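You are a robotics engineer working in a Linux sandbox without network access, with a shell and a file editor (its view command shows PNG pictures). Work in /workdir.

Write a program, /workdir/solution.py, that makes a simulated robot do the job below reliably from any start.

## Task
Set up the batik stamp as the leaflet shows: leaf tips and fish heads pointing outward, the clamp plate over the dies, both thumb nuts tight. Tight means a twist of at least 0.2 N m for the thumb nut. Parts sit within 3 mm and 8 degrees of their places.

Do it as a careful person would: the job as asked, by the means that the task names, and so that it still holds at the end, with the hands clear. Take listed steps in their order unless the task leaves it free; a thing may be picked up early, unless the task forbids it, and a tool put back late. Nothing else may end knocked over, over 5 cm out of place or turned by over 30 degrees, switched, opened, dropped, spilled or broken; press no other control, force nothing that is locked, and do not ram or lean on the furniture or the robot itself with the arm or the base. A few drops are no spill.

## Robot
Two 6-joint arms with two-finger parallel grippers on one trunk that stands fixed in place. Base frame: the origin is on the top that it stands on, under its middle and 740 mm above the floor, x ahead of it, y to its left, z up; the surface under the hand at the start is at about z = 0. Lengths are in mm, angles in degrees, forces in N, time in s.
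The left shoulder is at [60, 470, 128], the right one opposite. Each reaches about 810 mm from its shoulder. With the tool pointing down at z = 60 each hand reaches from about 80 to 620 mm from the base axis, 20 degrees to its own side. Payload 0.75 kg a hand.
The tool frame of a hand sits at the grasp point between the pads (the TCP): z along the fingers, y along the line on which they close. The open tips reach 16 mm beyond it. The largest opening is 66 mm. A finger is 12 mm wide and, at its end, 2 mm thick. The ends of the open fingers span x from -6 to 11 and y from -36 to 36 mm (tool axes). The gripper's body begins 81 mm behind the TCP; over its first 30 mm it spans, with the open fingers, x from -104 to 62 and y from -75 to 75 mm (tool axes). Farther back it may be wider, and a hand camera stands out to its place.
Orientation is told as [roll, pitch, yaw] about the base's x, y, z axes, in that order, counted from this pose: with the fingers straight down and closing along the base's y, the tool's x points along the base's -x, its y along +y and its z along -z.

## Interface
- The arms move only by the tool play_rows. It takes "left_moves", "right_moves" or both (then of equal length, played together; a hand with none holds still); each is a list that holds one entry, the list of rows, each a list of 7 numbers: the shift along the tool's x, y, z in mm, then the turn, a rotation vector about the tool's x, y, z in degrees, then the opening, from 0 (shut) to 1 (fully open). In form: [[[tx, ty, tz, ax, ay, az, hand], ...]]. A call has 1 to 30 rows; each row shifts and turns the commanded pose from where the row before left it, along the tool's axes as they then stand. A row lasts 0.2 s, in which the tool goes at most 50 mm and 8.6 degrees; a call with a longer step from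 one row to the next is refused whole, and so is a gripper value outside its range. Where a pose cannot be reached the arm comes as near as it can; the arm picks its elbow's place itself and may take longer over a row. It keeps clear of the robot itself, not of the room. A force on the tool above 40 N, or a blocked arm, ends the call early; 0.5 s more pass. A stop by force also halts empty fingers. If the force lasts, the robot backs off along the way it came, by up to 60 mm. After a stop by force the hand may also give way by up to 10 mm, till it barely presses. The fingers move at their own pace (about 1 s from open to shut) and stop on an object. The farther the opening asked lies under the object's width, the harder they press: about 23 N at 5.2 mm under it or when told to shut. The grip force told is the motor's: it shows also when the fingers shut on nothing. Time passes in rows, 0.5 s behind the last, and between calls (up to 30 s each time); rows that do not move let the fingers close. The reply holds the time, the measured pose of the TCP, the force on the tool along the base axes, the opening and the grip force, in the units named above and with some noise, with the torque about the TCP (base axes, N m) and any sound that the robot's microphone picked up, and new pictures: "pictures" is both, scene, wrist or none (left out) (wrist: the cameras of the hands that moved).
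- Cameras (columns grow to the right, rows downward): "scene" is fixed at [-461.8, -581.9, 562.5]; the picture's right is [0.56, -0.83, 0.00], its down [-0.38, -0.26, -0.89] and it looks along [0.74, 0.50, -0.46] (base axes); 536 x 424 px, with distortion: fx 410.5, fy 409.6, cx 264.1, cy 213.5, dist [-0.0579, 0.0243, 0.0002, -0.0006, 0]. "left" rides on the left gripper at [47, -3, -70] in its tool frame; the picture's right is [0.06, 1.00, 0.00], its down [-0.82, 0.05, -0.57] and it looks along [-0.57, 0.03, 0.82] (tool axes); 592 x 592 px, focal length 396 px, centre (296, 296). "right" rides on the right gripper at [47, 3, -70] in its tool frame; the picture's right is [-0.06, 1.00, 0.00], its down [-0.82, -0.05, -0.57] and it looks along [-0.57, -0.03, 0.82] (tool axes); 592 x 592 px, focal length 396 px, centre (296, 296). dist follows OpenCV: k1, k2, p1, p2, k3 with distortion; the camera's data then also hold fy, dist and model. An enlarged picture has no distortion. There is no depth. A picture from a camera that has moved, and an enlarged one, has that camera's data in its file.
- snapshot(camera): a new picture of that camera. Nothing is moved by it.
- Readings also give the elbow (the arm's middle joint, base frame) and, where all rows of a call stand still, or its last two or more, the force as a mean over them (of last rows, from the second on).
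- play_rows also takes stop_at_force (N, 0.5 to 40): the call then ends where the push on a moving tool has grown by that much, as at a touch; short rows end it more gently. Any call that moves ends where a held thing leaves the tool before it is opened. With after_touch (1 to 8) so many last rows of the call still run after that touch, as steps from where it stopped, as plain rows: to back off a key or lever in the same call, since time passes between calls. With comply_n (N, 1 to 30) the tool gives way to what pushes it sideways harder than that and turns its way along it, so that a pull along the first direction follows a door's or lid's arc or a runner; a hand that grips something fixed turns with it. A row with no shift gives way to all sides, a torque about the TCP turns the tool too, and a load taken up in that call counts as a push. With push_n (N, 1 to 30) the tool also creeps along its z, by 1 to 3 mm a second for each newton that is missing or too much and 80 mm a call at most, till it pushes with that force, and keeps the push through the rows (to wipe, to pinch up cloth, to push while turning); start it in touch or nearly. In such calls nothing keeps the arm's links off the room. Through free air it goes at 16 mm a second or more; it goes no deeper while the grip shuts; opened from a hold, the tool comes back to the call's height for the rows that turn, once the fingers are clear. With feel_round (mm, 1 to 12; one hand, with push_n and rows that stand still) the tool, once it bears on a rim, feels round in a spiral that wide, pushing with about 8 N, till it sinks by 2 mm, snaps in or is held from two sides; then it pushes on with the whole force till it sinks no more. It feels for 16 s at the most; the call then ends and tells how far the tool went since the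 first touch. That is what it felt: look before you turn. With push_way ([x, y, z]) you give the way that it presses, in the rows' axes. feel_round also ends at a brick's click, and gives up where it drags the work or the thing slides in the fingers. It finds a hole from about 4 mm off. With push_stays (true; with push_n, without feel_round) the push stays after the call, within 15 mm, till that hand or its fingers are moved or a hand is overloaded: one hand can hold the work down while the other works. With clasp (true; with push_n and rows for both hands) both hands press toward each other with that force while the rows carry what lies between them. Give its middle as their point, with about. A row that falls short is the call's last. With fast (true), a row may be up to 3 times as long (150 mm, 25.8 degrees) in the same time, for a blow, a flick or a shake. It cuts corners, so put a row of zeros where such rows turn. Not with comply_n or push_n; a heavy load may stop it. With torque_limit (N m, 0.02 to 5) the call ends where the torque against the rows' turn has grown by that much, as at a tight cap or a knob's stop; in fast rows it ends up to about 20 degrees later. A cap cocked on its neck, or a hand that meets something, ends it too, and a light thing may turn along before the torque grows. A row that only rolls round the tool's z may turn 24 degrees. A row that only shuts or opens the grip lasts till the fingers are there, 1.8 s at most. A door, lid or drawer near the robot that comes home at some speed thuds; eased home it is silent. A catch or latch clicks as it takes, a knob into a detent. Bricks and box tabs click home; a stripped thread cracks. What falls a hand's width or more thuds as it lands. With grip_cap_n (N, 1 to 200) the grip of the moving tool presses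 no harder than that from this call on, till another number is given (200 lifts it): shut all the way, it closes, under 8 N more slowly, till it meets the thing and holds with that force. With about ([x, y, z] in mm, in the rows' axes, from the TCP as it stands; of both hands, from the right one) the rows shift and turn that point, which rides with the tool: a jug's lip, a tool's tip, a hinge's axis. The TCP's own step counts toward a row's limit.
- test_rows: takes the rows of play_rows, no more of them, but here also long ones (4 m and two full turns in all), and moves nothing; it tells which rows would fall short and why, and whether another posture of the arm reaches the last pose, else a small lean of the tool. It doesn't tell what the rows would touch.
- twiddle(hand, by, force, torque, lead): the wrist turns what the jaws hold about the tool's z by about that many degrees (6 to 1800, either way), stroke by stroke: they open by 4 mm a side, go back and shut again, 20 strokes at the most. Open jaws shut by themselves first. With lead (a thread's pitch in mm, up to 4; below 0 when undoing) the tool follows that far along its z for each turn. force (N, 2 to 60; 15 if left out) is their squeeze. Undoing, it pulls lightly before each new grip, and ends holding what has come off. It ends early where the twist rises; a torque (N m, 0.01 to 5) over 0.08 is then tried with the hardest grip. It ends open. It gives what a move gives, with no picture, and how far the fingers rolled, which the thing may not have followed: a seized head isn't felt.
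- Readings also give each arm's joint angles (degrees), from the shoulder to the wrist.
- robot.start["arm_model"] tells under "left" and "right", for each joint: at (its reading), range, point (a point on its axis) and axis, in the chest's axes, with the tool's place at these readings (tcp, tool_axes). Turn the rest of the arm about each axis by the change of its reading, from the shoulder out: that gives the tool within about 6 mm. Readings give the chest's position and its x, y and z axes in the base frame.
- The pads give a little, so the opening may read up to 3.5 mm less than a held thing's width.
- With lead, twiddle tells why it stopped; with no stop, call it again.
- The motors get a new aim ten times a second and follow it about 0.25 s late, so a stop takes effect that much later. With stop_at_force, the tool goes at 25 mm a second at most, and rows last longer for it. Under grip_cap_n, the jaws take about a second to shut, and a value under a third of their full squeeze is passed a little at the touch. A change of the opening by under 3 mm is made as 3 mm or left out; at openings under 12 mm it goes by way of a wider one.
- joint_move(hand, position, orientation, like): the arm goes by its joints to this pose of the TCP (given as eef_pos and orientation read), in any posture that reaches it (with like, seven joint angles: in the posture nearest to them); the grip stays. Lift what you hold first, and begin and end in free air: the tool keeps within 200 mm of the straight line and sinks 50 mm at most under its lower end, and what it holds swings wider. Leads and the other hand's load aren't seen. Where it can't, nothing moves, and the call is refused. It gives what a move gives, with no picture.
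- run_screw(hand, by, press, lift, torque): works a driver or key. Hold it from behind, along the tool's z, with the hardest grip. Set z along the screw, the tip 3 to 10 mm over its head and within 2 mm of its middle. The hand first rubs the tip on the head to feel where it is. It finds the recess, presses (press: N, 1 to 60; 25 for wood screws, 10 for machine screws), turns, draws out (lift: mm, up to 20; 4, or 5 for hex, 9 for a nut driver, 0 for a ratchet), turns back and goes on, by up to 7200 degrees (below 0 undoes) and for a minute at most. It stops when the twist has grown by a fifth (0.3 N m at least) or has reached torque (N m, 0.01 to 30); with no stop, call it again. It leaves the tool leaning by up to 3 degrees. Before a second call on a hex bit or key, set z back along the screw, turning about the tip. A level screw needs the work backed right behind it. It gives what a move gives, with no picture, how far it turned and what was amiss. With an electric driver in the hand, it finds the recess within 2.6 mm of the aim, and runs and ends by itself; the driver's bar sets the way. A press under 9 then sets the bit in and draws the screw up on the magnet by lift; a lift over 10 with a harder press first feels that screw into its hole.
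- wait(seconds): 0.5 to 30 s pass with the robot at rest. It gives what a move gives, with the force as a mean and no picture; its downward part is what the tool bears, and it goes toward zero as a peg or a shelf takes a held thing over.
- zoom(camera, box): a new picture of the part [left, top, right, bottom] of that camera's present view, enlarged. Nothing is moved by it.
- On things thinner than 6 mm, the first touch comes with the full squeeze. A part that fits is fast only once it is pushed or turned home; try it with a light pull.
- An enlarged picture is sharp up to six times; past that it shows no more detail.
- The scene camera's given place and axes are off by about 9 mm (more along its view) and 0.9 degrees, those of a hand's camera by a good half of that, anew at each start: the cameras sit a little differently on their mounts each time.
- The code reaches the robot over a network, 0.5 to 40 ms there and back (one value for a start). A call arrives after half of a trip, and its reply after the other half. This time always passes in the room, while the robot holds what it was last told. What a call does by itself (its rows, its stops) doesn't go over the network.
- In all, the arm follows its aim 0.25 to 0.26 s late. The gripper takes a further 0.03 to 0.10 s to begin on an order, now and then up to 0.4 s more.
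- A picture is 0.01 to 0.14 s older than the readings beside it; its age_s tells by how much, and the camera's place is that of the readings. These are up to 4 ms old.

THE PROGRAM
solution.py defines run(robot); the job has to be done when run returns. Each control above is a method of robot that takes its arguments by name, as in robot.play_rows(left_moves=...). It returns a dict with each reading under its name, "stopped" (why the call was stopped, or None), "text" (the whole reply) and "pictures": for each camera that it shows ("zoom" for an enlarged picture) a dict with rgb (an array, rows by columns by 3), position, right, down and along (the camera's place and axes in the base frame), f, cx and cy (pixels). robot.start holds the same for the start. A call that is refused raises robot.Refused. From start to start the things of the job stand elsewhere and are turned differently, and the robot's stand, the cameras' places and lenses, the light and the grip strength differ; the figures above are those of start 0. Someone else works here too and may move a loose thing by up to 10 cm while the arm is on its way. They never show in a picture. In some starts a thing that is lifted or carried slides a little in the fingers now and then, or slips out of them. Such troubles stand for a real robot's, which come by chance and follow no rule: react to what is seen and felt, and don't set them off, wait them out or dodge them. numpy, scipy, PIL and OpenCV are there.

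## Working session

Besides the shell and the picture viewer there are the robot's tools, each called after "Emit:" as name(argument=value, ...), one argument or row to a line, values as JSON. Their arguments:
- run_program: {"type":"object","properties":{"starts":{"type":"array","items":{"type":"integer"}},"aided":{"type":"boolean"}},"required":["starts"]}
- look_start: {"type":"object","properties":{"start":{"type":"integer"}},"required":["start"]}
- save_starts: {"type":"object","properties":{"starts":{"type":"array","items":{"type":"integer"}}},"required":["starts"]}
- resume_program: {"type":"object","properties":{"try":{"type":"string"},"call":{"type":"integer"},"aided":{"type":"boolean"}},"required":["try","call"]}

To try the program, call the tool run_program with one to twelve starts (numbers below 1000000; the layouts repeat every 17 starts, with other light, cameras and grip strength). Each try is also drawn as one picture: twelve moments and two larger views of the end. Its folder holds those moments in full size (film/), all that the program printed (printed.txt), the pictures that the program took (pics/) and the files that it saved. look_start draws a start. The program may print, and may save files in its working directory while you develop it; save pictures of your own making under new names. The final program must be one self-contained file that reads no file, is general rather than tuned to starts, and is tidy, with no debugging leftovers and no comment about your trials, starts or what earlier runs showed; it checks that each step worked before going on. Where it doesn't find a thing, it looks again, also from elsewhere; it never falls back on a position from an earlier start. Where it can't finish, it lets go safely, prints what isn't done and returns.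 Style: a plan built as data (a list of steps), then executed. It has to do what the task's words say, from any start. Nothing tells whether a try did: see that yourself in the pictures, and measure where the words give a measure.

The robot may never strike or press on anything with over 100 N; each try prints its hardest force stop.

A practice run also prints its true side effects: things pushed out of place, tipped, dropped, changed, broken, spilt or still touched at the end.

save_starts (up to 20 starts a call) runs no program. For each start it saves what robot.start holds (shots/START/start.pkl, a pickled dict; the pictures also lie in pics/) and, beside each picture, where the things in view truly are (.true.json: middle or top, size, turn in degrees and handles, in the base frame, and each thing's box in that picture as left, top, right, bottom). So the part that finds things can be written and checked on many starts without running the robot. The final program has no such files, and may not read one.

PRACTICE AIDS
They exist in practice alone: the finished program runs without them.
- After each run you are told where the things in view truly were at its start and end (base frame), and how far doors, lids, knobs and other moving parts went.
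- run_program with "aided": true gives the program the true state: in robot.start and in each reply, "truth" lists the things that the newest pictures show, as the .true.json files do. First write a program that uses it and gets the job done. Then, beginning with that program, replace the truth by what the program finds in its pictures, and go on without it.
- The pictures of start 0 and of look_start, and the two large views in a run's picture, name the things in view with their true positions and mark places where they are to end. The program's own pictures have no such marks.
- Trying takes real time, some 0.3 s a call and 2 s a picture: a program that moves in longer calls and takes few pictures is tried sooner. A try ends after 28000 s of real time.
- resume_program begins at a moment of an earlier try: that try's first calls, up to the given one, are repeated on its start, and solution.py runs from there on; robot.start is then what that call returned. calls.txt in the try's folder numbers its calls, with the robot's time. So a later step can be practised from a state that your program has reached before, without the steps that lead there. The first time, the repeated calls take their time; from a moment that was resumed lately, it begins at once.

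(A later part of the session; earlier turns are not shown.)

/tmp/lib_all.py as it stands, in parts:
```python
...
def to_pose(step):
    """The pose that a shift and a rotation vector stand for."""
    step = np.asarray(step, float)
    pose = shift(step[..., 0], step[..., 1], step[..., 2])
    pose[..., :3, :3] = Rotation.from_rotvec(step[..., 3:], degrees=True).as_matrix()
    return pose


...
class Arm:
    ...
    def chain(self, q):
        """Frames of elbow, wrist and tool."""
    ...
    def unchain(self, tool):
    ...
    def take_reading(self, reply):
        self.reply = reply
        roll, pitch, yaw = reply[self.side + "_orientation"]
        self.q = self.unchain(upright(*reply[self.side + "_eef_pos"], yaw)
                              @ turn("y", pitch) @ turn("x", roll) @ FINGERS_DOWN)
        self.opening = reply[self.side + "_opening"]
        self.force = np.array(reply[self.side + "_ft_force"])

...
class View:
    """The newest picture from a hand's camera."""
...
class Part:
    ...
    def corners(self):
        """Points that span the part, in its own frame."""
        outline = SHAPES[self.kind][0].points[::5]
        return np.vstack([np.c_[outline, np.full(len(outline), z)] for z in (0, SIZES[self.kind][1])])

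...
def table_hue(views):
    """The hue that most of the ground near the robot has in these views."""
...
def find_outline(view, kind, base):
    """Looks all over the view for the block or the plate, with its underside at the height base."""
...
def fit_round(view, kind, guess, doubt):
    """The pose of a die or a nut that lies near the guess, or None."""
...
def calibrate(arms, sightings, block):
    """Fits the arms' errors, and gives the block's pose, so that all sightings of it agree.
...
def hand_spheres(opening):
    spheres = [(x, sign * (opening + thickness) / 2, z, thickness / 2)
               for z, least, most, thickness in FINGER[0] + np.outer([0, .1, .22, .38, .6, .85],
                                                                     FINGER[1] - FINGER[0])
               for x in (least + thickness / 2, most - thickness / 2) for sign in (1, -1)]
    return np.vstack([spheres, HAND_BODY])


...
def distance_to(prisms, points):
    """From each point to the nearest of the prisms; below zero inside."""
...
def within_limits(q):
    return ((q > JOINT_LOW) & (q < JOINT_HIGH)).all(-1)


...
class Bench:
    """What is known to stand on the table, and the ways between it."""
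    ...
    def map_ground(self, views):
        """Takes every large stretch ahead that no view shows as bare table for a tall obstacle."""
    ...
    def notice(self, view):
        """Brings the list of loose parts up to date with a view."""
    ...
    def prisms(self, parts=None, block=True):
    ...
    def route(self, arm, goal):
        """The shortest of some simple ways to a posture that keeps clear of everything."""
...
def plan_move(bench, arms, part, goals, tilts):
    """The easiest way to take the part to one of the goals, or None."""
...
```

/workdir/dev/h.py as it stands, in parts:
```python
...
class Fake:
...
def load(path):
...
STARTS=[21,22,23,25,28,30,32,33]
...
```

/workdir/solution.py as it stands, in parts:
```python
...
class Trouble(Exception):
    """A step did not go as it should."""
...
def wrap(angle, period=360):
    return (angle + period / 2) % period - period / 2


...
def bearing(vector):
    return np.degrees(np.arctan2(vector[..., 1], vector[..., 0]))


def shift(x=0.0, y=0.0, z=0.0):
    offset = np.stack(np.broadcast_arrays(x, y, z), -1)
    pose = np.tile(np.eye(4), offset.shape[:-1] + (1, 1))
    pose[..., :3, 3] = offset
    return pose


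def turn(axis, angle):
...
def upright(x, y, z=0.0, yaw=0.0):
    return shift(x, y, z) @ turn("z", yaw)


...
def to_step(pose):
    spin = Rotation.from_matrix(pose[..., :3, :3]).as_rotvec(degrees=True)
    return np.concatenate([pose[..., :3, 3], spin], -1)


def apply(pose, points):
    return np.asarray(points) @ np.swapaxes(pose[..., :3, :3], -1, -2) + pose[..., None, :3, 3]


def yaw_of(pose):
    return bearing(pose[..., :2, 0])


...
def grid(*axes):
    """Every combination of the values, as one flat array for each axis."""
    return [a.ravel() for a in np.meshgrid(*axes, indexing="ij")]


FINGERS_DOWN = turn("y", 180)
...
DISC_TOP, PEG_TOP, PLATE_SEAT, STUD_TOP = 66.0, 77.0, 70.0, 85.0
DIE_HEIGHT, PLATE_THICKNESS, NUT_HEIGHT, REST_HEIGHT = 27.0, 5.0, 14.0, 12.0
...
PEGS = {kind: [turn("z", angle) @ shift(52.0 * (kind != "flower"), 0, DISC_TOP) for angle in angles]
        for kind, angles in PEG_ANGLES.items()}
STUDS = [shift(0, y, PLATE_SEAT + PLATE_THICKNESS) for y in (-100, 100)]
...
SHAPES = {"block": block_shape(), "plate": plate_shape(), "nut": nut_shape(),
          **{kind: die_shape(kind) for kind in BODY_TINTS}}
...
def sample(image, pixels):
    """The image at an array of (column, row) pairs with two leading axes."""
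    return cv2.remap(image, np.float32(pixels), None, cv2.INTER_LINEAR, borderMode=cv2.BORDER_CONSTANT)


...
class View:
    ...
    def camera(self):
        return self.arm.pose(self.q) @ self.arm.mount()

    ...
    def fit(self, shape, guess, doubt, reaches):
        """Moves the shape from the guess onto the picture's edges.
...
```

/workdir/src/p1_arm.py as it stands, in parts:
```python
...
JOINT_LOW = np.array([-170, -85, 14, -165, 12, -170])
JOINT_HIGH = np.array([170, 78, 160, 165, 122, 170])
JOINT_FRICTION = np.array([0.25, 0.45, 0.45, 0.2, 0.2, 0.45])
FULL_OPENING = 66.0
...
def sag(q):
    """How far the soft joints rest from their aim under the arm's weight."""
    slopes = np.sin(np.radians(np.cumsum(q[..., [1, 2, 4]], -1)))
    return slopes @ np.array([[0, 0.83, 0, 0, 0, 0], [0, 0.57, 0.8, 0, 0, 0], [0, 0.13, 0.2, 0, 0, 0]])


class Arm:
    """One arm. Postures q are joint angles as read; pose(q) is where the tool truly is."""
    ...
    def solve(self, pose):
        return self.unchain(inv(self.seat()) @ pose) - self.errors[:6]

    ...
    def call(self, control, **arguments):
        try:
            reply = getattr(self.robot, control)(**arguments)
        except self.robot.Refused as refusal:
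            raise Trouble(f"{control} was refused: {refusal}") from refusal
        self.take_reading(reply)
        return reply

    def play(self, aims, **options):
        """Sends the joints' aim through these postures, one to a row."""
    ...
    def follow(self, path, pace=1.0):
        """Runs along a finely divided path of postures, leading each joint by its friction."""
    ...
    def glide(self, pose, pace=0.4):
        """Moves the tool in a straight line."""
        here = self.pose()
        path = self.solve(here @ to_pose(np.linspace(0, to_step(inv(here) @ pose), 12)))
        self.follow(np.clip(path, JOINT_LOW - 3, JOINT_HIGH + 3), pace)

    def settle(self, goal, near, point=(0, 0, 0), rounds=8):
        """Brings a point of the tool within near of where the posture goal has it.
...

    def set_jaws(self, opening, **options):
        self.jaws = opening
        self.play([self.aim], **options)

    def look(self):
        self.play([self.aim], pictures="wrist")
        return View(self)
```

```bash
cd /workdir && python - <<'EOF'
s=open('src/p1_arm.py').read()
s=s.replace('''    def set_jaws(self''','''    def lever(self, q):
        """How far the tool sinks for a degree of the shoulder."""
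        return np.radians(norm((self.pose(q)[:3, 3] - self.shoulder)[:2]))

    def hover(self, pose, height, near, point=(0, 0, 0)):
        """Comes to rest where the shoulder alone, sinking by height, leads to the pose."""
        goal = self.solve(pose)
        goal[1] -= height / self.lever(goal)
        if norm((self.pose() - self.pose(goal))[:3, 3]) > 6:
            self.glide(self.pose(goal))
        return self.settle(goal, near, point)

    def sink(self, height, press=3.0, point=(0, 0, 0)):
        """Lowers a point of the tool to a height, and gives how far it stays above it.

        Only the shoulder moves, so the point keeps its line. Its aim goes at most press deeper."""
        def left():
            return apply(self.pose(), [point])[0, 2] - height

        shoulder, lever, lead = np.eye(6)[1], self.lever(self.q), 0.7 * JOINT_FRICTION[1]
        allowed = (left() + press) / lever + JOINT_FRICTION[1]
        for _ in range(5):
            step = min(left() / lever + lead, allowed)
            if left() < 0.6 or step < 0.02:
                break
            self.play(np.linspace(self.aim, self.aim + step * shoulder, 2 + int(step * lever / 3))[1:])
            allowed, lead = allowed - step, 0
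        return left()

    def set_jaws(self''')
open('src/p1_arm.py','w').write(s)
EOF
cat > src/p5_job.py <<'EOF'


# ---------------------------------------------------------------- the job

SURVEY_STATIONS = [(230, 280), (330, 90), (130, 190), (380, 340)]
SURVEY_ROLLS = [150, 90, 30, -30, -90, -150]
# Roll of the wrist, distance and lean of the tool for the calibrating views of the block.
BLOCK_VIEWS = [(-140, 200, 15), (-100, 240, -8), (-60, 170, 0), (-20, 190, 32), (20, 260, 10),
               (60, 170, 0), (100, 240, -8), (140, 200, 20)]
TILTS = [0, -10, 10, -20, 20]
COUNTS = {"flower": 1, "leaf": 3, "fish": 3, "plate": 1, "nut": 2}


class Job:
    def __init__(self, robot):
        self.arms = [Arm(robot, side) for side in ("left", "right")]
        self.bench = Bench(self.arms)
        self.held = None

    # ---- getting about

    def station(self, arm, x, y):
        """The posture high over a point on the arm's own side."""
        return arm.solve(upright(x, np.copysign(y, arm.shoulder[1]), 290) @ FINGERS_DOWN)

    def park(self, arm):
        posture = self.station(arm, 280, 420)
        if np.abs(arm.q - posture)[:3].max() > 4:
            arm.follow(self.bench.route(arm, posture))

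    def go(self, arm, posture, pace=1.0):
        for other in self.arms:
            if other is not arm:
                self.park(other)
        arm.follow(self.bench.route(arm, posture), pace)

    def look_at(self, arm, target, roll, distance, lean):
        """A view of the target from about this side and distance, or None if out of reach."""
        leans = lean + np.arange(0, 45, 5.0)
        tools = turn("z", bearing(target - arm.shoulder)) @ turn("y", 180 - leans) @ turn("z", roll)
        sight = apply(turn("y", -14), [(0, 0, distance)])[0] + arm.lens[:3, 3]
        postures = arm.solve(shift(*target) @ tools @ shift(*-sight))
        room = self.bench.room(arm, postures, hand_spheres(FULL_OPENING), self.bench.prisms())
        able = within_limits(postures) & (postures[:, 2] > 26) & (room > ROUTE_ROOM)
        if not able.any():
            return None
        arm.jaws = FULL_OPENING
        self.go(arm, postures[np.argmax(able)])
        return arm.look()

    def survey(self, station):
        views = []
        for arm in self.arms:
            arm.jaws = FULL_OPENING
            for roll in SURVEY_ROLLS:
                self.go(arm, np.r_[self.station(arm, *station)[:5], roll])
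                views.append(arm.look())
        return views

    # ---- getting to know the table

    def get_bearings(self):
        """Finds the block and calibrates both arms and their cameras on it."""
        bench, views, sightings = self.bench, [], []

        def sight_block(view):
            match = view and find_outline(view, "block", 0)
            if match:
                bench.block = match.pose if bench.block is None else bench.block
                sightings.append((view, inv(view.camera()) @ match.pose, match.information))

        def sighted(times):
            return all(sum(each[0].arm is arm for each in sightings) >= times for arm in self.arms)

        for station in SURVEY_STATIONS:
            new = self.survey(station)
            views += new
            for arm in self.arms:
                arm.table_hue = table_hue([view for view in views if view.arm is arm])
            for view in new:
                sight_block(view)
            if sighted(1):
                break
        else:
            raise Trouble("the block was not found")
        bench.block = calibrate(self.arms, sightings, bench.block)
        self.take_stock(views)
        for arm, (roll, distance, lean) in product(self.arms, BLOCK_VIEWS):
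            view = self.look_at(arm, bench.block[:3, 3] + [0, 0, DISC_TOP], roll, distance, lean)
            sight_block(view)
        if not sighted(5):
            raise Trouble("the block was seen too seldom to calibrate the arms")
        bench.block = calibrate(self.arms, sightings, bench.block)
        self.take_stock(views)

    def take_stock(self, views):
        for view in views:
            self.bench.notice(view)
        if not self.fitted("plate"):
            self.notice_plate(views)
        self.bench.map_ground(views)

    def notice_plate(self, views):
        matches = [match for view in views if (match := find_outline(view, "plate", REST_HEIGHT))]
        if matches:
            pose = max(matches, key=lambda match: np.trace(match.information)).pose
            self.bench.loose = [part for part in self.bench.loose if part.kind != "plate"]
            self.bench.loose.append(Part("plate", pose))
            self.bench.rest = upright(*pose[:2, 3], 0, yaw_of(pose))
            return self.bench.loose[-1:]
        return []

    def fitted(self, kind):
        return [part for part in self.bench.fitted if part.kind == kind]

    def loose(self, kind):
        """The loose parts of a kind; the table is searched again where there is none."""
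        for station in [*SURVEY_STATIONS, None]:
            parts = [part for part in self.bench.loose if part.kind == kind]
            if parts:
                return parts
            if station is None:
                raise Trouble(f"no loose {kind} was found")
            self.take_stock(self.survey(station))

    def free_places(self, kind):
        places = PEGS.get(kind) or (STUDS if kind == "nut" else [shift(z=PLATE_SEAT)])
        places = [self.bench.block @ place for place in places]
        return [place for place in places if all(part.gap(place) > 10 for part in self.fitted(kind))]

    # ---- taking parts

    def plan_relay(self, part, goals, tilts):
        """A move to a free spot of the table from which a goal can be reached."""
        spots = upright(*grid(np.arange(40, 500, 20), np.arange(-400, 401, 20)))
        others = self.bench.prisms([other for other in self.bench.loose if other is not part])
        ground = sample(self.bench.open_ground, ((spots[:, :2, 3] - MAP_CORNER) / MAP_STEP)[None])[0]
        spots = spots[(distance_to(others, spots[:, :3, 3]) > 45) & (ground > 70)]
        way = sum(norm(spots[:, :2, 3] - end[:2, 3], axis=1) ** 2 for end in (part.pose, goals[0]))
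        options = []
        for spot in spots[np.argsort(way)]:
            onward = plan_move(self.bench, self.arms, Part(part.kind, spot), goals, tilts)
            there = onward and plan_move(self.bench, self.arms, part, [spot], TILTS)
            if there:
                options.append((onward.cost + there.cost, there))
            if len(options) == 12:
                break
        if not options:
            raise Trouble(f"the {part.kind} is out of reach")
        return min(options, key=lambda option: option[0])[1]

    def take(self, kind, tilts):
        """Picks up a loose part, and gives the move that it was picked up for."""
        bench, goals = self.bench, self.free_places(kind)
        for _ in range(8):
            part = max(self.loose(kind), key=lambda part: abs(part.pose[1, 3] - bench.block[1, 3]))
            move = plan_move(bench, self.arms, part, goals, tilts) or self.plan_relay(part, goals, tilts)
            arm = move.arm
            arm.jaws = FULL_OPENING
            self.go(arm, arm.solve(shift(z=APPROACH) @ part.pose @ move.grip).clip(JOINT_LOW, JOINT_HIGH))
            view = arm.look()
            seen = self.notice_plate([view]) if kind == "plate" else bench.notice(view)
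            seen = [new for new in seen if new.kind == kind and new.gap(part.pose) < 10]
            if part in bench.loose:
                bench.loose.remove(part)
            if not seen:
                continue
            part, turned = seen[0], wrap(yaw_of(seen[0].pose) - yaw_of(part.pose), SYMMETRY[kind])
            if abs(turned) < 16:
                part.pose = part.pose @ turn("z", 0)
                break
        else:
            raise Trouble(f"the {kind} was never where it had been seen")
        return part, move

    def grasp(self, part, move):
        arm = move.arm
        now = inv(arm.pose()) @ part.pose
        spin = wrap(yaw_of(move.grip @ now), 360)
        part.pose = part.pose @ turn("z", -SYMMETRY[part.kind] * round(spin / SYMMETRY[part.kind]))
        pose = part.pose @ move.grip
        arm.jaws = WIDTHS[part.kind] + JAW_PLAY
        arm.hover(pose, 10, 1.2)
        arm.sink(pose[2, 3], 1)
        arm.set_jaws(0)
        self.bench.loose.remove(part)
        self.held = Part(part.kind, inv(arm.pose()) @ part.pose)
        arm.glide(shift(z=35) @ pose)
        self.check_hold(arm)

    def check_hold(self, arm):
        """Measures how the held part sits in the fingers, and gives how far it has slid."""
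        held, view = self.held, arm.look()
        if arm.opening < WIDTHS[held.kind] - 8:
            raise Trouble(f"the {held.kind} is not in the fingers")
        guess = arm.pose() @ held.pose
        if held.kind == "plate":
            match = view.fit(SHAPES["plate"], guess, [4] * 6, [25, 12, 6, 3, 2])
            pose = match.pose if match.share > 0.4 else None
        else:
            pose = fit_round(view, held.kind, guess, [4, 4, 4, 4, 4])
            if pose is not None:
                spin = yaw_of(inv(guess) @ pose)
                pose = pose @ turn("z", wrap(spin, SYMMETRY[held.kind]) - spin)
        if pose is None:
            raise Trouble(f"the {held.kind} is not seen in the fingers")
        held.pose = inv(arm.pose()) @ pose
        arm.load = np.pad(apply(held.pose, held.corners()), [(0, 0), (0, 1)])
        note("hold", held.kind, arm.opening, to_step(inv(guess) @ pose), held.pose[:3, 3])
        return np.abs(to_step(inv(guess) @ pose)).max()

    def carry(self, arm, goal, over, entry, gap, near):
        """Brings the held part to rest gap above where it enters its place, entry above the goal."""
        posture = arm.solve(shift(z=over) @ goal @ inv(self.held.pose))
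        self.go(arm, posture.clip(JOINT_LOW, JOINT_HIGH), 0.7)
        self.check_hold(arm)
        for _ in range(4):
            hold = self.held.pose
            off = arm.hover(shift(z=entry) @ goal @ inv(hold), gap, near, hold[:3, 3])
            note("hover", off)
            if self.check_hold(arm) < 1.0:
                break

    def let_go(self, arm):
        arm.set_jaws(WIDTHS[self.held.kind] + 8)
        self.held, arm.load = None, np.zeros((0, 4))
        arm.glide(shift(z=APPROACH) @ arm.pose())

    def fetch(self, kind, tilts):
        """Gets a part into a hand that can bring it to a free place, setting it down between if need be."""
        for _ in range(3):
            part, move = self.take(kind, tilts)
            self.grasp(part, move)
            if move.goal[2, 3] > 30:
                return move.arm, move.goal
            arm = move.arm
            self.carry(arm, move.goal, 35, 0, 10, 2)
            arm.sink(0, 2, self.held.pose[:3, 3])
            self.let_go(arm)
            self.bench.loose.append(Part(kind, move.goal))
        raise Trouble(f"the {kind} could not be brought within reach")

    # ---- fitting parts

    def fit_die(self, kind):
        arm, goal = self.fetch(kind, TILTS)
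        self.carry(arm, goal, 42, 10, 8, 0.7)
        point = self.held.pose[:3, 3]
        left = arm.sink(DISC_TOP, 3, point)
        note("sunk", left, to_step(inv(goal) @ arm.pose() @ self.held.pose), arm.force)
        self.let_go(arm)
        arm.jaws = FULL_OPENING
        pose = fit_round(arm.look(), kind, goal, [3, 3, 6, 4, 4])
        note("die", kind, None if pose is None else to_step(inv(goal) @ pose))
        self.bench.fitted.append(Part(kind, goal))

    def fit_plate(self):
        arm, goal = self.fetch("plate", TILTS)
        self.carry(arm, goal, 50, 18, 14, 0.7)
        left = arm.sink(PLATE_SEAT, 3, self.held.pose[:3, 3])
        note("sunk", left, to_step(inv(goal) @ arm.pose() @ self.held.pose), arm.force)
        self.let_go(arm)
        match = arm.look().fit(SHAPES["plate"], goal, [4] * 6, [25, 12, 6, 3, 2])
        note("plate", to_step(inv(goal) @ match.pose), match.share)
        self.bench.fitted.append(Part("plate", goal))

    def fit_nut(self):
        arm, goal = self.fetch("nut", [0])
        self.carry(arm, goal, 40, 10, 8, 0.5)
        left = arm.sink(STUD_TOP - 2, 2, self.held.pose[:3, 3])
        note("sunk", left, to_step(inv(goal) @ arm.pose() @ self.held.pose), arm.force)
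        for _ in range(3):
            reply = arm.call("twiddle", hand=arm.side, by=720, force=15, torque=0.3, lead=1.5)
            note("twiddle", reply["stopped"], reply["text"][:400], to_step(inv(goal) @ arm.pose() @ self.held.pose))
            arm.aim = arm.q - sag(arm.q)
            arm.jaws = arm.opening
            arm.look()
            if reply["stopped"]:
                break
        self.let_go(arm)
        pose = fit_round(arm.look(), "nut", goal, [3, 3, 6, 4, 4])
        note("nut", None if pose is None else to_step(inv(goal) @ pose))
        self.bench.fitted.append(Part("nut", goal))

    def clear_hands(self):
        for arm in self.arms:
            self.park(arm)


PLAN = [("get the bearings", Job.get_bearings, ()),
        ("flower die", Job.fit_die, ("flower",)),
        *[("leaf die", Job.fit_die, ("leaf",))] * 3,
        *[("fish die", Job.fit_die, ("fish",))] * 3,
        ("clamp plate", Job.fit_plate, ()),
        *[("thumb nut", Job.fit_nut, ())] * 2,
        ("hands clear", Job.clear_hands, ())]


def run(robot):
    job = Job(robot)
    for name, step, arguments in PLAN:
        note("STEP", name)
        step(job, *arguments)
EOF
cat > src/tail_dev.py <<'EOF'


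import pickle, time, traceback
np.set_printoptions(precision=2, suppress=True, linewidth=200)
LOG, NOTES = [], []
def note(*a):
    line = '%d ' % (len(LOG) - 1) + ' '.join(('%.2f' % x) if isinstance(x, (float, np.floating)) else str(x) for x in a)
    NOTES.append(line)
class Spy:
    def __init__(s, robot):
        s.robot, s.start, s.Refused = robot, robot.start, robot.Refused
        LOG.append(('start', {}, robot.start))
    def __getattr__(s, name):
        def f(**kw):
            try:
                r = getattr(s.robot, name)(**kw)
            except s.Refused as e:
                LOG.append((name, kw, 'refused ' + str(e))); raise
            LOG.append((name, kw, r))
            if r.get('stopped'): note('STOP', name, r['stopped'])
            return r
        return f
JOBS = []
_init = Job.__init__
def _keep(s, robot):
    _init(s, robot); JOBS.append(s)
Job.__init__ = _keep
_run = run
def run(robot):
    try:
        _run(Spy(robot))
    except Exception:
        note(traceback.format_exc()); print(traceback.format_exc()[-600:])
    finally:
        pickle.dump(LOG, open('log.pkl', 'wb'))
        j = JOBS[0]
        pickle.dump(dict(block=j.bench.block, arms={a.side: (a.errors, getattr(a, 'table_hue', None)) for a in j.arms}, ground=j.bench.open_ground), open('state.pkl', 'wb'))
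        open('notes.txt', 'w').write('\n'.join(NOTES) + '\n')
        print('calls', len(LOG), 'cpu', round(time.process_time()))
EOF
cat > build.sh <<'EOF'
#!/bin/sh
cd /workdir
cat src/p[0-9]_*.py "$@" > solution.py
python -m py_compile solution.py && rm -rf __pycache__
EOF
chmod +x build.sh; ./build.sh src/tail_dev.py; python -m pyflakes solution.py 2>&1 | head
```

```text
python3.13: No module named pyflakes
```

Emit:
run_program(
  starts=[21],
  aided=true,
)

```text
start 21: the program ran to its end; ended at 157 s after 75 calls; force stops 0; side effects: batik stamp flower is still touched; picture: runs/014_start21/film.png
truly, at the start (base frame, mm): flower die middle [399.0, 55.0, 14.0], turned -43.0 degrees; leaf die middle [364.0, 169.0, 14.0], turned 39.0 degrees; fish die middle [452.0, -42.0, 14.0], turned -37.0 degrees; leaf die middle [114.0, -185.0, 14.0], turned 141.0 degrees; fish die middle [531.0, 237.0, 14.0], turned 149.0 degrees; fish die middle [96.0, 240.0, 14.0], turned -179.0 degrees; clamp plate middle [377.0, -396.0, 15.0], turned -80.0 degrees; thumb nut middle [50.0, -220.0, 7.0], turned -6.0 degrees; thumb nut middle [228.0, -278.0, 7.0], turned -55.0 degrees; stamp block middle [275.0, -100.0, 45.0], turned -90.0 degrees; star die middle [300.0, 236.0, 14.0], turned -80.0 degrees; star die middle [302.0, 94.0, 14.0], turned -50.0 degrees; leaflet middle [625.0, -115.0, 133.0], turned -95.0 degrees; plate rest middle [377.0, -396.0, 6.0], turned -80.0 degrees
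truly, at the end (base frame, mm): flower die middle [274.0, -101.0, 90.0], turned 0.0 degrees; fish die middle [452.0, -42.0, 14.0], turned -37.0 degrees; leaf die middle [114.0, -185.0, 14.0], turned 141.0 degrees; fish die middle [531.0, 237.0, 14.0], turned 149.0 degrees; leaf die middle [203.0, 353.0, 14.0], turned -35.0 degrees; fish die middle [96.0, 240.0, 14.0], turned -179.0 degrees; clamp plate middle [377.0, -396.0, 15.0], turned -80.0 degrees; thumb nut middle [50.0, -220.0, 7.0], turned -6.0 degrees; thumb nut middle [228.0, -278.0, 7.0], turned -55.0 degrees; stamp block middle [275.0, -100.0, 45.0], turned -90.0 degrees; star die middle [302.0, 94.0, 14.0], turned -50.0 degrees; plate rest middle [377.0, -396.0, 6.0], turned -80.0 degrees; leaflet middle [625.0, -115.0, 133.0], turned -95.0 degrees; star die middle [300.0, 236.0, 14.0], turned -80.0 degrees
old), gap, near, hold[:3, 3])
  File "solution.py", line 236, in hover
    return self.settle(goal, near, point)
           ~~~~~~~~~~~^^^^^^^^^^^^^^^^^^^
  File "solution.py", line 218, in settle
    self.play(goal - sag(goal) + wiggle)
    ~~~~~~~~~^^^^^^^^^^^^^^^^^^^^^^^^^^^
  File "solution.py", line 184, in play
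    reply = self.call("play_rows", **{self.side + "_moves": [rows]}, **options)
  File "solution.py", line 173, in call
    raise Trouble(f"{control} was refused: {refusal}") from refusal
<run_path>.Trouble: play_rows was refused: row 2 steps farther than a row can; nothing moved

calls 76 cpu 15
```

```bash
cd /workdir && cat runs/014_start21/notes.txt | head -20; cat > dev/tr.py <<'EOF'
from h import *
def loadrun(path):
    path=path if path.startswith('/') else '/workdir/runs/'+path
    L=pickle.load(open(path+'/log.pkl','rb'));S=pickle.load(open(path+'/state.pkl','rb'))
    rb=Fake(L[0][2]);arms={s:Arm(rb,s) for s in('left','right')}
    for s,A in arms.items(): A.errors,A.table_hue=S['arms'][s]
    return L,arms,S
def view_at(L,arms,i):
    r=L[i][2];s=[s for s in arms if s in r['pictures']][0];arms[s].take_reading(r);return View(arms[s])
if __name__=='__main__':
    L,arms,S=loadrun(sys.argv[1]);a=int(sys.argv[2]);b=int(sys.argv[3]) if len(sys.argv)>3 else len(L)
    for i in range(a,min(b,len(L))):
        n,k,r=L[i]
        s=k.get('hand') or ('left' if 'left_moves' in k else 'right')
        if isinstance(r,str): print(i,r,np.array(k[s+'_moves'][0])[:3]);continue
        A=arms[s];A.take_reading(r)
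        print(i,n[:5],s[0],len(k.get(s+'_moves',[[]])[0]),'t%.0f'%r['clock'],np.round(A.pose()[:3,3],1),np.round(A.q,1),'o',A.opening,'F',A.force,'P' if r.get('pictures') else '',r['stopped'] or '',r.get('sound',''))
EOF
cd dev; python tr.py 014_start21 55
```

```text
0 STEP get the bearings
60 STEP flower die
71 hold flower 32.70 [ 0.74  0.24 -0.34 -0.21  0.15  0.5 ] [ 9.03  0.43 25.75]
73 hold flower 32.70 [ 0.4  -0.59  0.13  0.12 -0.07  0.25] [ 8.35  0.67 25.85]
75 Traceback (most recent call last):
  File "solution.py", line 171, in call
    reply = getattr(self.robot, control)(**arguments)
  File "solution.py", line 1189, in f
    r = getattr(s.robot, name)(**kw)
           ~~~~~~~~~~~~^^
Refused: row 2 steps farther than a row can; nothing moved

The above exception was the direct cause of the following exception:

Traceback (most recent call last):
  File "solution.py", line 1204, in run
55 play_ r 8 t118 [276.  -99.8 158.1] [60.9 25.8 73.2 -3.2 80.2 60. ] o 65.9 F [-5.4 -8.2 -2.2]   
56 play_ r 1 t119 [276.1 -99.6 158. ] [60.9 25.9 73.1 -3.2 80.2 60. ] o 65.9 F [-4.9 -9.  -2.9] P  
57 play_ r 8 t122 [271.8 -75.4 226.7] [ 62.8  36.3  44.3  -2.9 106.6 102.3] o 65.9 F [ -5.3 -12.4  -6.3]   
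58 play_ r 1 t122 [271.8 -75.3 226.8] [ 62.8  36.4  44.3  -2.9 106.6 102.3] o 65.9 F [ -5.  -11.9  -6.2] P  
59 play_ r 8 t125 [ 245.4 -132.   180.8] [ 62.5   4.8  97.8  -3.4  56.7 141.3] o 65.9 F [2.7 7.5 2.8]   
60 play_ r 1 t126 [ 245.2 -132.3  180.7] [ 62.5   4.7  98.   -3.5  56.6 141.6] o 65.9 F [3.4 6.9 2. ] P  
61 play_ r 13 t132 [ 279.6 -420.9  290.3] [ 14.4 -12.9  90.5  -3.2 101.5  14.4] o 65.9 F [-0.3  1.7 -4.6]   
62 play_ l 18 t136 [397.1  59.2  70.6] [-43.3  45.8  60.3 -21.5  67.5  82.6] o 65.9 F [-8.7  8.3 -1. ]   
63 play_ l 1 t137 [397.3  58.9  70.4] [-43.3  45.9  60.2 -21.5  67.6  82.7] o 65.9 F [-8.2  8.2 -0.9] P  
64 play_ l 5 t139 [397.8  56.8  35.1] [-43.3  48.3  63.2 -22.8  62.   85.6] o 50.0 F [ 1.2 -1.8  3.2]   
65 play_ l 13 t142 [396.8  57.8  29.7] [-43.2  48.8  63.4 -23.1  61.9  85.4] o 50.0 F [-0.4  0.   0. ]   
66 play_ l 13 t145 [396.5  55.9  33.9] [-43.4  48.5  62.9 -23.   62.3  85.5] o 50.0 F [-2.5  1.5 -0.8]   
67 play_ l 5 t147 [396.4  56.6  29.8] [-43.4  48.9  63.  -22.9  62.1  85.5] o 50.0 F [-4.7  5.2  1.4]   
68 play_ l 1 t148 [397.2  56.   29. ] [-43.4  49.   63.  -22.9  61.8  85.4] o 50.0 F [-1.1  1.5  2. ]   
69 play_ l 1 t149 [395.9  57.2  27.1] [-43.4  49.2  63.  -22.8  62.2  85.2] o 32.7 F [-6.3  7.3  0.7]   
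70 play_ l 6 t150 [394.9  57.1  56.9] [-43.4  47.4  60.4 -22.3  67.   83.3] o 32.7 F [-0.3  0.1 -5.6]   
71 play_ l 1 t151 [395.   57.   57.2] [-43.4  47.3  60.4 -22.3  66.9  83.3] o 32.7 F [-0.6 -0.5 -5.9] P  
72 play_ l 14 t155 [270.5 -98.8 141.1] [-68.8  51.7  36.5  -2.8  70.6   8.5] o 32.7 F [-6.2 15.5 -4.2]   
73 play_ l 1 t156 [270.5 -98.9 141.2] [-68.8  51.7  36.5  -2.8  70.7   8.5] o 32.7 F [-4.5 13.4 -3.3] P  
74 play_ l 4 t157 [269.9 -98.8 103.6] [-68.8  51.8  43.6  -3.1  63.3   9.3] o 32.7 F [  5.  -16.6   0.1]   
75 refused row 2 steps farther than a row can; nothing moved [[ 15.05   8.76  15.09  -0.38   3.09   0.66   0.  ]
 [-30.57 -15.77 -38.77   0.7   -6.44  -1.53   0.  ]
 [ 31.24  15.67  32.09  -0.66   5.89   1.4    0.  ]]
```

```bash
cd /workdir/dev && cat > j1.py <<'EOF'
from h import *
def jac(A,q):
    T=A.chain(q)[-1];T2=A.chain(q+np.eye(6)*.01)[-1]
    d=to_step(inv(T)@T2)/.01
    return np.c_[d[:,:3]@T[:3,:3].T/1000/np.radians(1),d[:,3:]@T[:3,:3].T]  # rows: joints; m/rad, 1
def data(path,side):
    L=pickle.load(open(path+'/log.pkl','rb'));A=Arm(Fake(L[0][2]),side)
    q0=A.q.copy();C=np.eye(4);out=[]
    for i,(n,k,r) in enumerate(L):
        if isinstance(r,str):continue
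        if i and (n!='play_rows' or r['stopped']): break
        if i and side+'_moves' not in k: continue
        rows=np.array(k[side+'_moves'][0]) if i else []
        for row in rows: C=C@to_pose(row[:6])
        A.take_reading(r)
        F=np.array(r.get(side+'_mean force',r[side+'_ft_force']));M=np.array(r[side+'_ft_torque'])
        out.append((C.copy(),A.q.copy(),jac(A,A.q)@np.r_[F,M],len(rows),i))
    return A,q0,out
if __name__=='__main__':
  for st in STARTS[:4]:
   for side in('left','right'):
    A,q0,D=data('/workdir/runs/013_start%d'%st,side)
    D=[d for d in D if d[3]<=1]
    C=np.array([d[0] for d in D]);Q=np.array([d[1] for d in D]);T=np.array([d[2] for d in D])
    def res(p):
        aim=A.unchain(A.chain(q0+p[:6])[-1]@C)
        sl=np.sin(np.radians(np.cumsum(Q[:,[1,2,4]],-1)))
        g=np.zeros_like(Q);g[:,1]=sl@p[12:15];g[:,2]=sl[:,1:]@p[15:17];g[:,4]=sl[:,2]*p[17]
        return (Q-aim-T*p[6:12]-g).ravel()
    s=least_squares(res,np.zeros(18));r=s.fun.reshape(-1,6)
    print(st,side,'init',s.x[:6],'deg/Nm',s.x[6:12],'sag',s.x[12:]);print('    rms',r.std(0),'tau',np.abs(T).mean(0))
    if st==21 and side=='left': print(np.c_[r,T])
EOF
python j1.py
```

```text
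21 left init [-0.05 -0.59 -0.1   0.1  -0.16 -0.01] deg/Nm [ 1.18 -0.01  0.06 -0.48  0.05  3.38] sag [ 0.52  0.43  1.86  0.26 -0.32  1.02]
    rms [0.11 0.53 0.3  0.09 0.24 0.12] tau [0.12 1.   2.04 0.08 1.46 0.1 ]
[[ 0.1   0.07 -0.17 -0.1   0.19 -0.09 -0.04  0.43  0.06  0.   -0.18  0.03]
 [ 0.03  0.44 -0.29  0.15  0.11  0.09  0.23 -0.07 -2.15  0.12 -1.26 -0.09]
 [ 0.07 -0.06  0.03  0.15  0.18  0.05 -0.03  0.18  0.8   0.03  0.37  0.12]
 [-0.06 -0.1   0.12 -0.1   0.06 -0.03  0.11  0.14 -0.01  0.14 -0.11  0.07]
 [ 0.02 -0.12  0.21 -0.09 -0.17 -0.17  0.   -0.18 -0.92  0.09 -0.37  0.11]
 [-0.12 -0.15  0.14 -0.1  -0.07 -0.03  0.1   0.14  0.77  0.09  0.38  0.09]
 [ 0.03 -0.12  0.16 -0.15  0.02 -0.05 -0.04  0.03 -0.1   0.02 -0.06  0.08]
 [ 0.18 -0.46 -0.16  0.01  0.08  0.11  0.1   0.56  1.6  -0.04  1.46 -0.13]
 [-0.05 -0.68 -0.05  0.02  0.21  0.07  0.23  2.09  4.29  0.1   3.58 -0.1 ]
 [ 0.13  1.17 -0.51 -0.06  0.49 -0.07 -0.08  2.9   1.93 -0.08  0.46 -0.1 ]
 [-0.24  0.13  0.69  0.02 -0.39  0.11 -0.06 -1.48 -4.22 -0.02 -3.77  0.08]
 [-0.1   0.51 -0.35  0.09  0.35 -0.09  0.21 -0.49 -3.64  0.07 -2.73  0.09]
 [-0.12 -0.86  0.47  0.07 -0.51  0.3  -0.2   1.89  4.15 -0.04  3.27  0.09]
 [ 0.22  0.7   0.16 -0.05 -0.19  0.19  0.01  2.34  1.69  0.11  0.48  0.09]
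 [-0.04  0.59  0.   -0.06 -0.05  0.18  0.22 -1.5  -4.3  -0.02 -3.63 -0.1 ]
 [-0.05 -0.3  -0.42  0.03 -0.12 -0.13 -0.21 -1.52 -1.   -0.16 -0.17 -0.11]
 [ 0.01 -0.75 -0.03  0.05 -0.01  0.05  0.2   1.12  2.97  0.17  2.51  0.14]]
21 right init [-0.07 -0.55 -0.66 -0.04  0.08 -0.02] deg/Nm [ 0.89 -0.69  0.16  0.07  0.02  3.4 ] sag [1.29 0.27 0.52 0.62 0.12 1.27]
    rms [0.14 0.18 0.2  0.1  0.2  0.25] tau [0.18 0.47 2.09 0.09 1.28 0.1 ]
22 left init [ 0.07 -0.64 -0.07  0.25 -0.05  0.03] deg/Nm [ 0.9  -0.86  0.12 -0.19  0.02  3.87] sag [1.15 0.94 1.08 0.09 0.39 0.31]
    rms [0.11 0.17 0.16 0.08 0.13 0.16] tau [0.16 0.51 2.07 0.07 1.43 0.07]
22 right init [-0.11 -0.4  -0.73  0.21  0.18  0.06] deg/Nm [ 0.99 -0.73  0.19 -0.03 -0.06  2.74] sag [1.44 0.5  1.22 0.68 0.05 0.7 ]
    rms [0.14 0.28 0.13 0.14 0.16 0.15] tau [0.22 0.58 2.05 0.1  1.41 0.1 ]
23 left init [ 0.09 -0.81  0.02 -0.01 -0.03  0.16] deg/Nm [ 0.74 -0.51  0.11  0.09 -0.02  2.42] sag [ 0.72  0.77  1.88  0.19 -0.72  0.86]
    rms [0.16 0.32 0.21 0.08 0.15 0.16] tau [0.2  0.56 2.18 0.11 1.51 0.08]
23 right init [-0.11 -0.85 -0.15 -0.08 -0.15  0.01] deg/Nm [ 0.9  -0.56  0.1  -0.26  0.01  3.56] sag [ 1.14  0.48  1.78  0.11 -0.05  0.66]
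    rms [0.1  0.24 0.31 0.09 0.26 0.14] tau [0.18 0.69 2.16 0.06 1.56 0.08]
25 left init [-0.02 -0.63 -1.09  0.07  0.27 -0.15] deg/Nm [ 1.1  -0.29  0.02  0.08  0.07  3.68] sag [-0.21  0.64  3.37  0.59 -0.57  0.41]
    rms [0.12 0.28 0.44 0.08 0.29 0.14] tau [0.2  0.54 1.71 0.09 1.36 0.07]
25 right init [-0.02 -0.62 -0.23 -0.1  -0.13 -0.08] deg/Nm [ 1.09 -0.91  0.14 -0.13  0.01  4.03] sag [ 0.69  0.48  0.52  0.52 -0.17  0.75]
    rms [0.18 0.19 0.2  0.13 0.16 0.29] tau [0.17 0.32 1.81 0.1  1.02 0.08]
```

```bash
cd /workdir/dev && cat > j2.py <<'EOF'
from j1 import *
R=[];X=[];G=[];ID=[]
n=0
for st in STARTS:
   for side in('left','right'):
    L=pickle.load(open('/workdir/runs/013_start%d/log.pkl'%st,'rb'))
    A,q0,D=data('/workdir/runs/013_start%d'%st,side)
    D=[d for d in D if d[3]==1]
    C=np.array([d[0] for d in D]);Q=np.array([d[1] for d in D])
    T0=A.chain(q0)[-1]
    nom=upright(300,np.round(T0[1,3]/10)*10,330)@FINGERS_DOWN
    FM=[]
    for d in D:
        r=L[d[4]][2];J=jac(A,d[1]);FM.append(np.r_[J[:,:3]@r[side+'_mean force'],J[:,3:]@r[side+'_ft_torque']])
    R.append((A,q0,C,Q,np.array(FM)));print(st,side,T0[:3,3],q0)
pickle.dump([(r[1:]) for r in R],open('/tmp/R.pkl','wb'))
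N=len(R)
def res(p,show=False):
    out=[]
    Y=[];XX=[]
    for j,(A,q0,C,Q,FM) in enumerate(R):
        aim=A.unchain(A.chain(q0+p[6*j:6*j+6])[-1]@C)
        sl=np.sin(np.radians(np.cumsum(Q[:,[1,2,4]],-1)))
        Y.append(Q-aim);XX.append(np.c_[FM[:,[0,1,2,3,4,6,7,9,10,11]],sl])
    Y=np.vstack(Y);XX=np.vstack(XX)
    c=np.linalg.solve(XX.T@XX+1e-3*np.eye(XX.shape[1]),XX.T@Y);r=Y-XX@c
    if show: print(c.T);print('rms',r.std(0),'raw',Y.std(0))
    return np.r_[r.ravel(),p*.05]
s=least_squares(res,np.zeros(6*N),max_nfev=10);res(s.x,True);print(s.x.reshape(-1,6))
EOF
python j2.py
```

```text
21 left [346.1 234.9 255. ] [-39.45  14.37  69.79   0.05  97.04 -39.14]
21 right [ 324.8 -136.3  254.3] [ 51.57  26.09  54.03  -0.02 101.02  51.16]
22 left [341.1 437.4 334.4] [ -6.67   0.71  69.8    0.09 110.51  -6.64]
22 right [ 300.  -469.5  323.8] [  0.2   -7.85  79.91  -0.1  108.94   0.07]
23 left [277.  222.  311.8] [-48.84   8.21  66.15   0.01 106.56 -48.74]
23 right [284.3 -41.9 279.1] [ 62.33  47.22  14.28   0.06 119.89  61.85]
25 left [337.  106.9 254.2] [-52.64  33.6   42.67  -0.09 104.93 -52.36]
25 right [ 259.5 -127.   294.5] [ 59.86  21.49  52.68  -0.08 106.94  59.63]
28 left [268.7 107.3 291.5] [-60.1   26.49  46.17   0.04 108.6  -59.78]
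28 right [ 314.  -159.9  254.7] [50.63 20.76 61.5   0.06 99.08 50.33]
30 left [312.6 399.2 314.9] [-15.72  -4.31  78.51   0.15 106.78 -15.58]
30 right [ 300.3 -470.6  324.2] [ -0.18  -7.79  79.75   0.11 109.04   0.35]
32 left [297.9 191.3 284.2] [-49.51  14.39  64.15  -0.01 102.52 -49.31]
32 right [285.  -37.9 253.6] [ 62.48  43.32  26.64   0.01 111.29  61.98]
33 left [302.6 183.3 255. ] [-49.78  15.43  68.48  -0.02  97.29 -49.48]
33 right [343.  -79.  253.7] [ 54.08  41.6   29.61   0.06 110.07  53.69]
[[ 0.93  0.04 -0.02 -0.16  0.    2.1  -0.54  0.54  0.67  0.93  0.04 -0.26 -0.11]
 [ 0.15  0.36  0.01 -0.05 -0.38  0.7   0.54 -0.13 -0.54  0.39  0.76  0.44  0.43]
 [-0.21 -0.01  0.23  0.19 -0.17 -1.64 -0.24  0.33  0.72 -0.92  0.11  0.32 -0.39]
 [-0.34  0.01 -0.04  0.75  0.05 -2.54  0.54 -0.29 -0.63 -2.59  0.03  0.01  0.14]
 [ 0.25  0.03  0.04 -0.33 -0.05  1.48  0.45 -0.38 -0.3   1.05 -0.1   0.11  0.85]
 [ 0.52  0.01  0.03 -1.26 -0.05 -0.24 -0.34  1.12  0.46  3.2   0.05 -0.08 -0.08]]
rms [0.12 0.16 0.25 0.09 0.2  0.17] raw [0.24 0.53 0.39 0.1  0.24 0.36]
[[ 0.21 -0.56 -0.14 -0.   -0.26  0.08]
 [ 0.16 -0.89 -0.3  -0.05 -0.05  0.02]
 [ 0.12 -0.36 -0.26  0.24 -0.15  0.02]
 [ 0.25 -0.47 -0.54 -0.01  0.13  0.17]
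 [ 0.35 -0.59 -0.03 -0.02 -0.1   0.24]
 [ 0.13 -0.66 -0.69 -0.15  0.07  0.03]
 [ 0.2  -0.5  -1.01  0.06  0.12 -0.13]
 [ 0.22 -0.84  0.1  -0.12 -0.28 -0.05]
 [ 0.3  -0.84 -0.24  0.01 -0.13  0.02]
 [ 0.12 -0.7  -0.32  0.01 -0.25 -0.07]
 [ 0.19 -0.17 -0.24  0.09 -0.34  0.19]
 [ 0.47 -0.53 -0.25 -0.23 -0.06  0.27]
 [ 0.23 -0.71 -0.18  0.05 -0.05  0.02]
 [ 0.1  -0.74 -0.71 -0.01  0.03  0.09]
 [ 0.26 -0.63 -0.46  0.05  0.02  0.13]
 [ 0.22 -0.62 -0.66  0.03 -0.04  0.12]]
```

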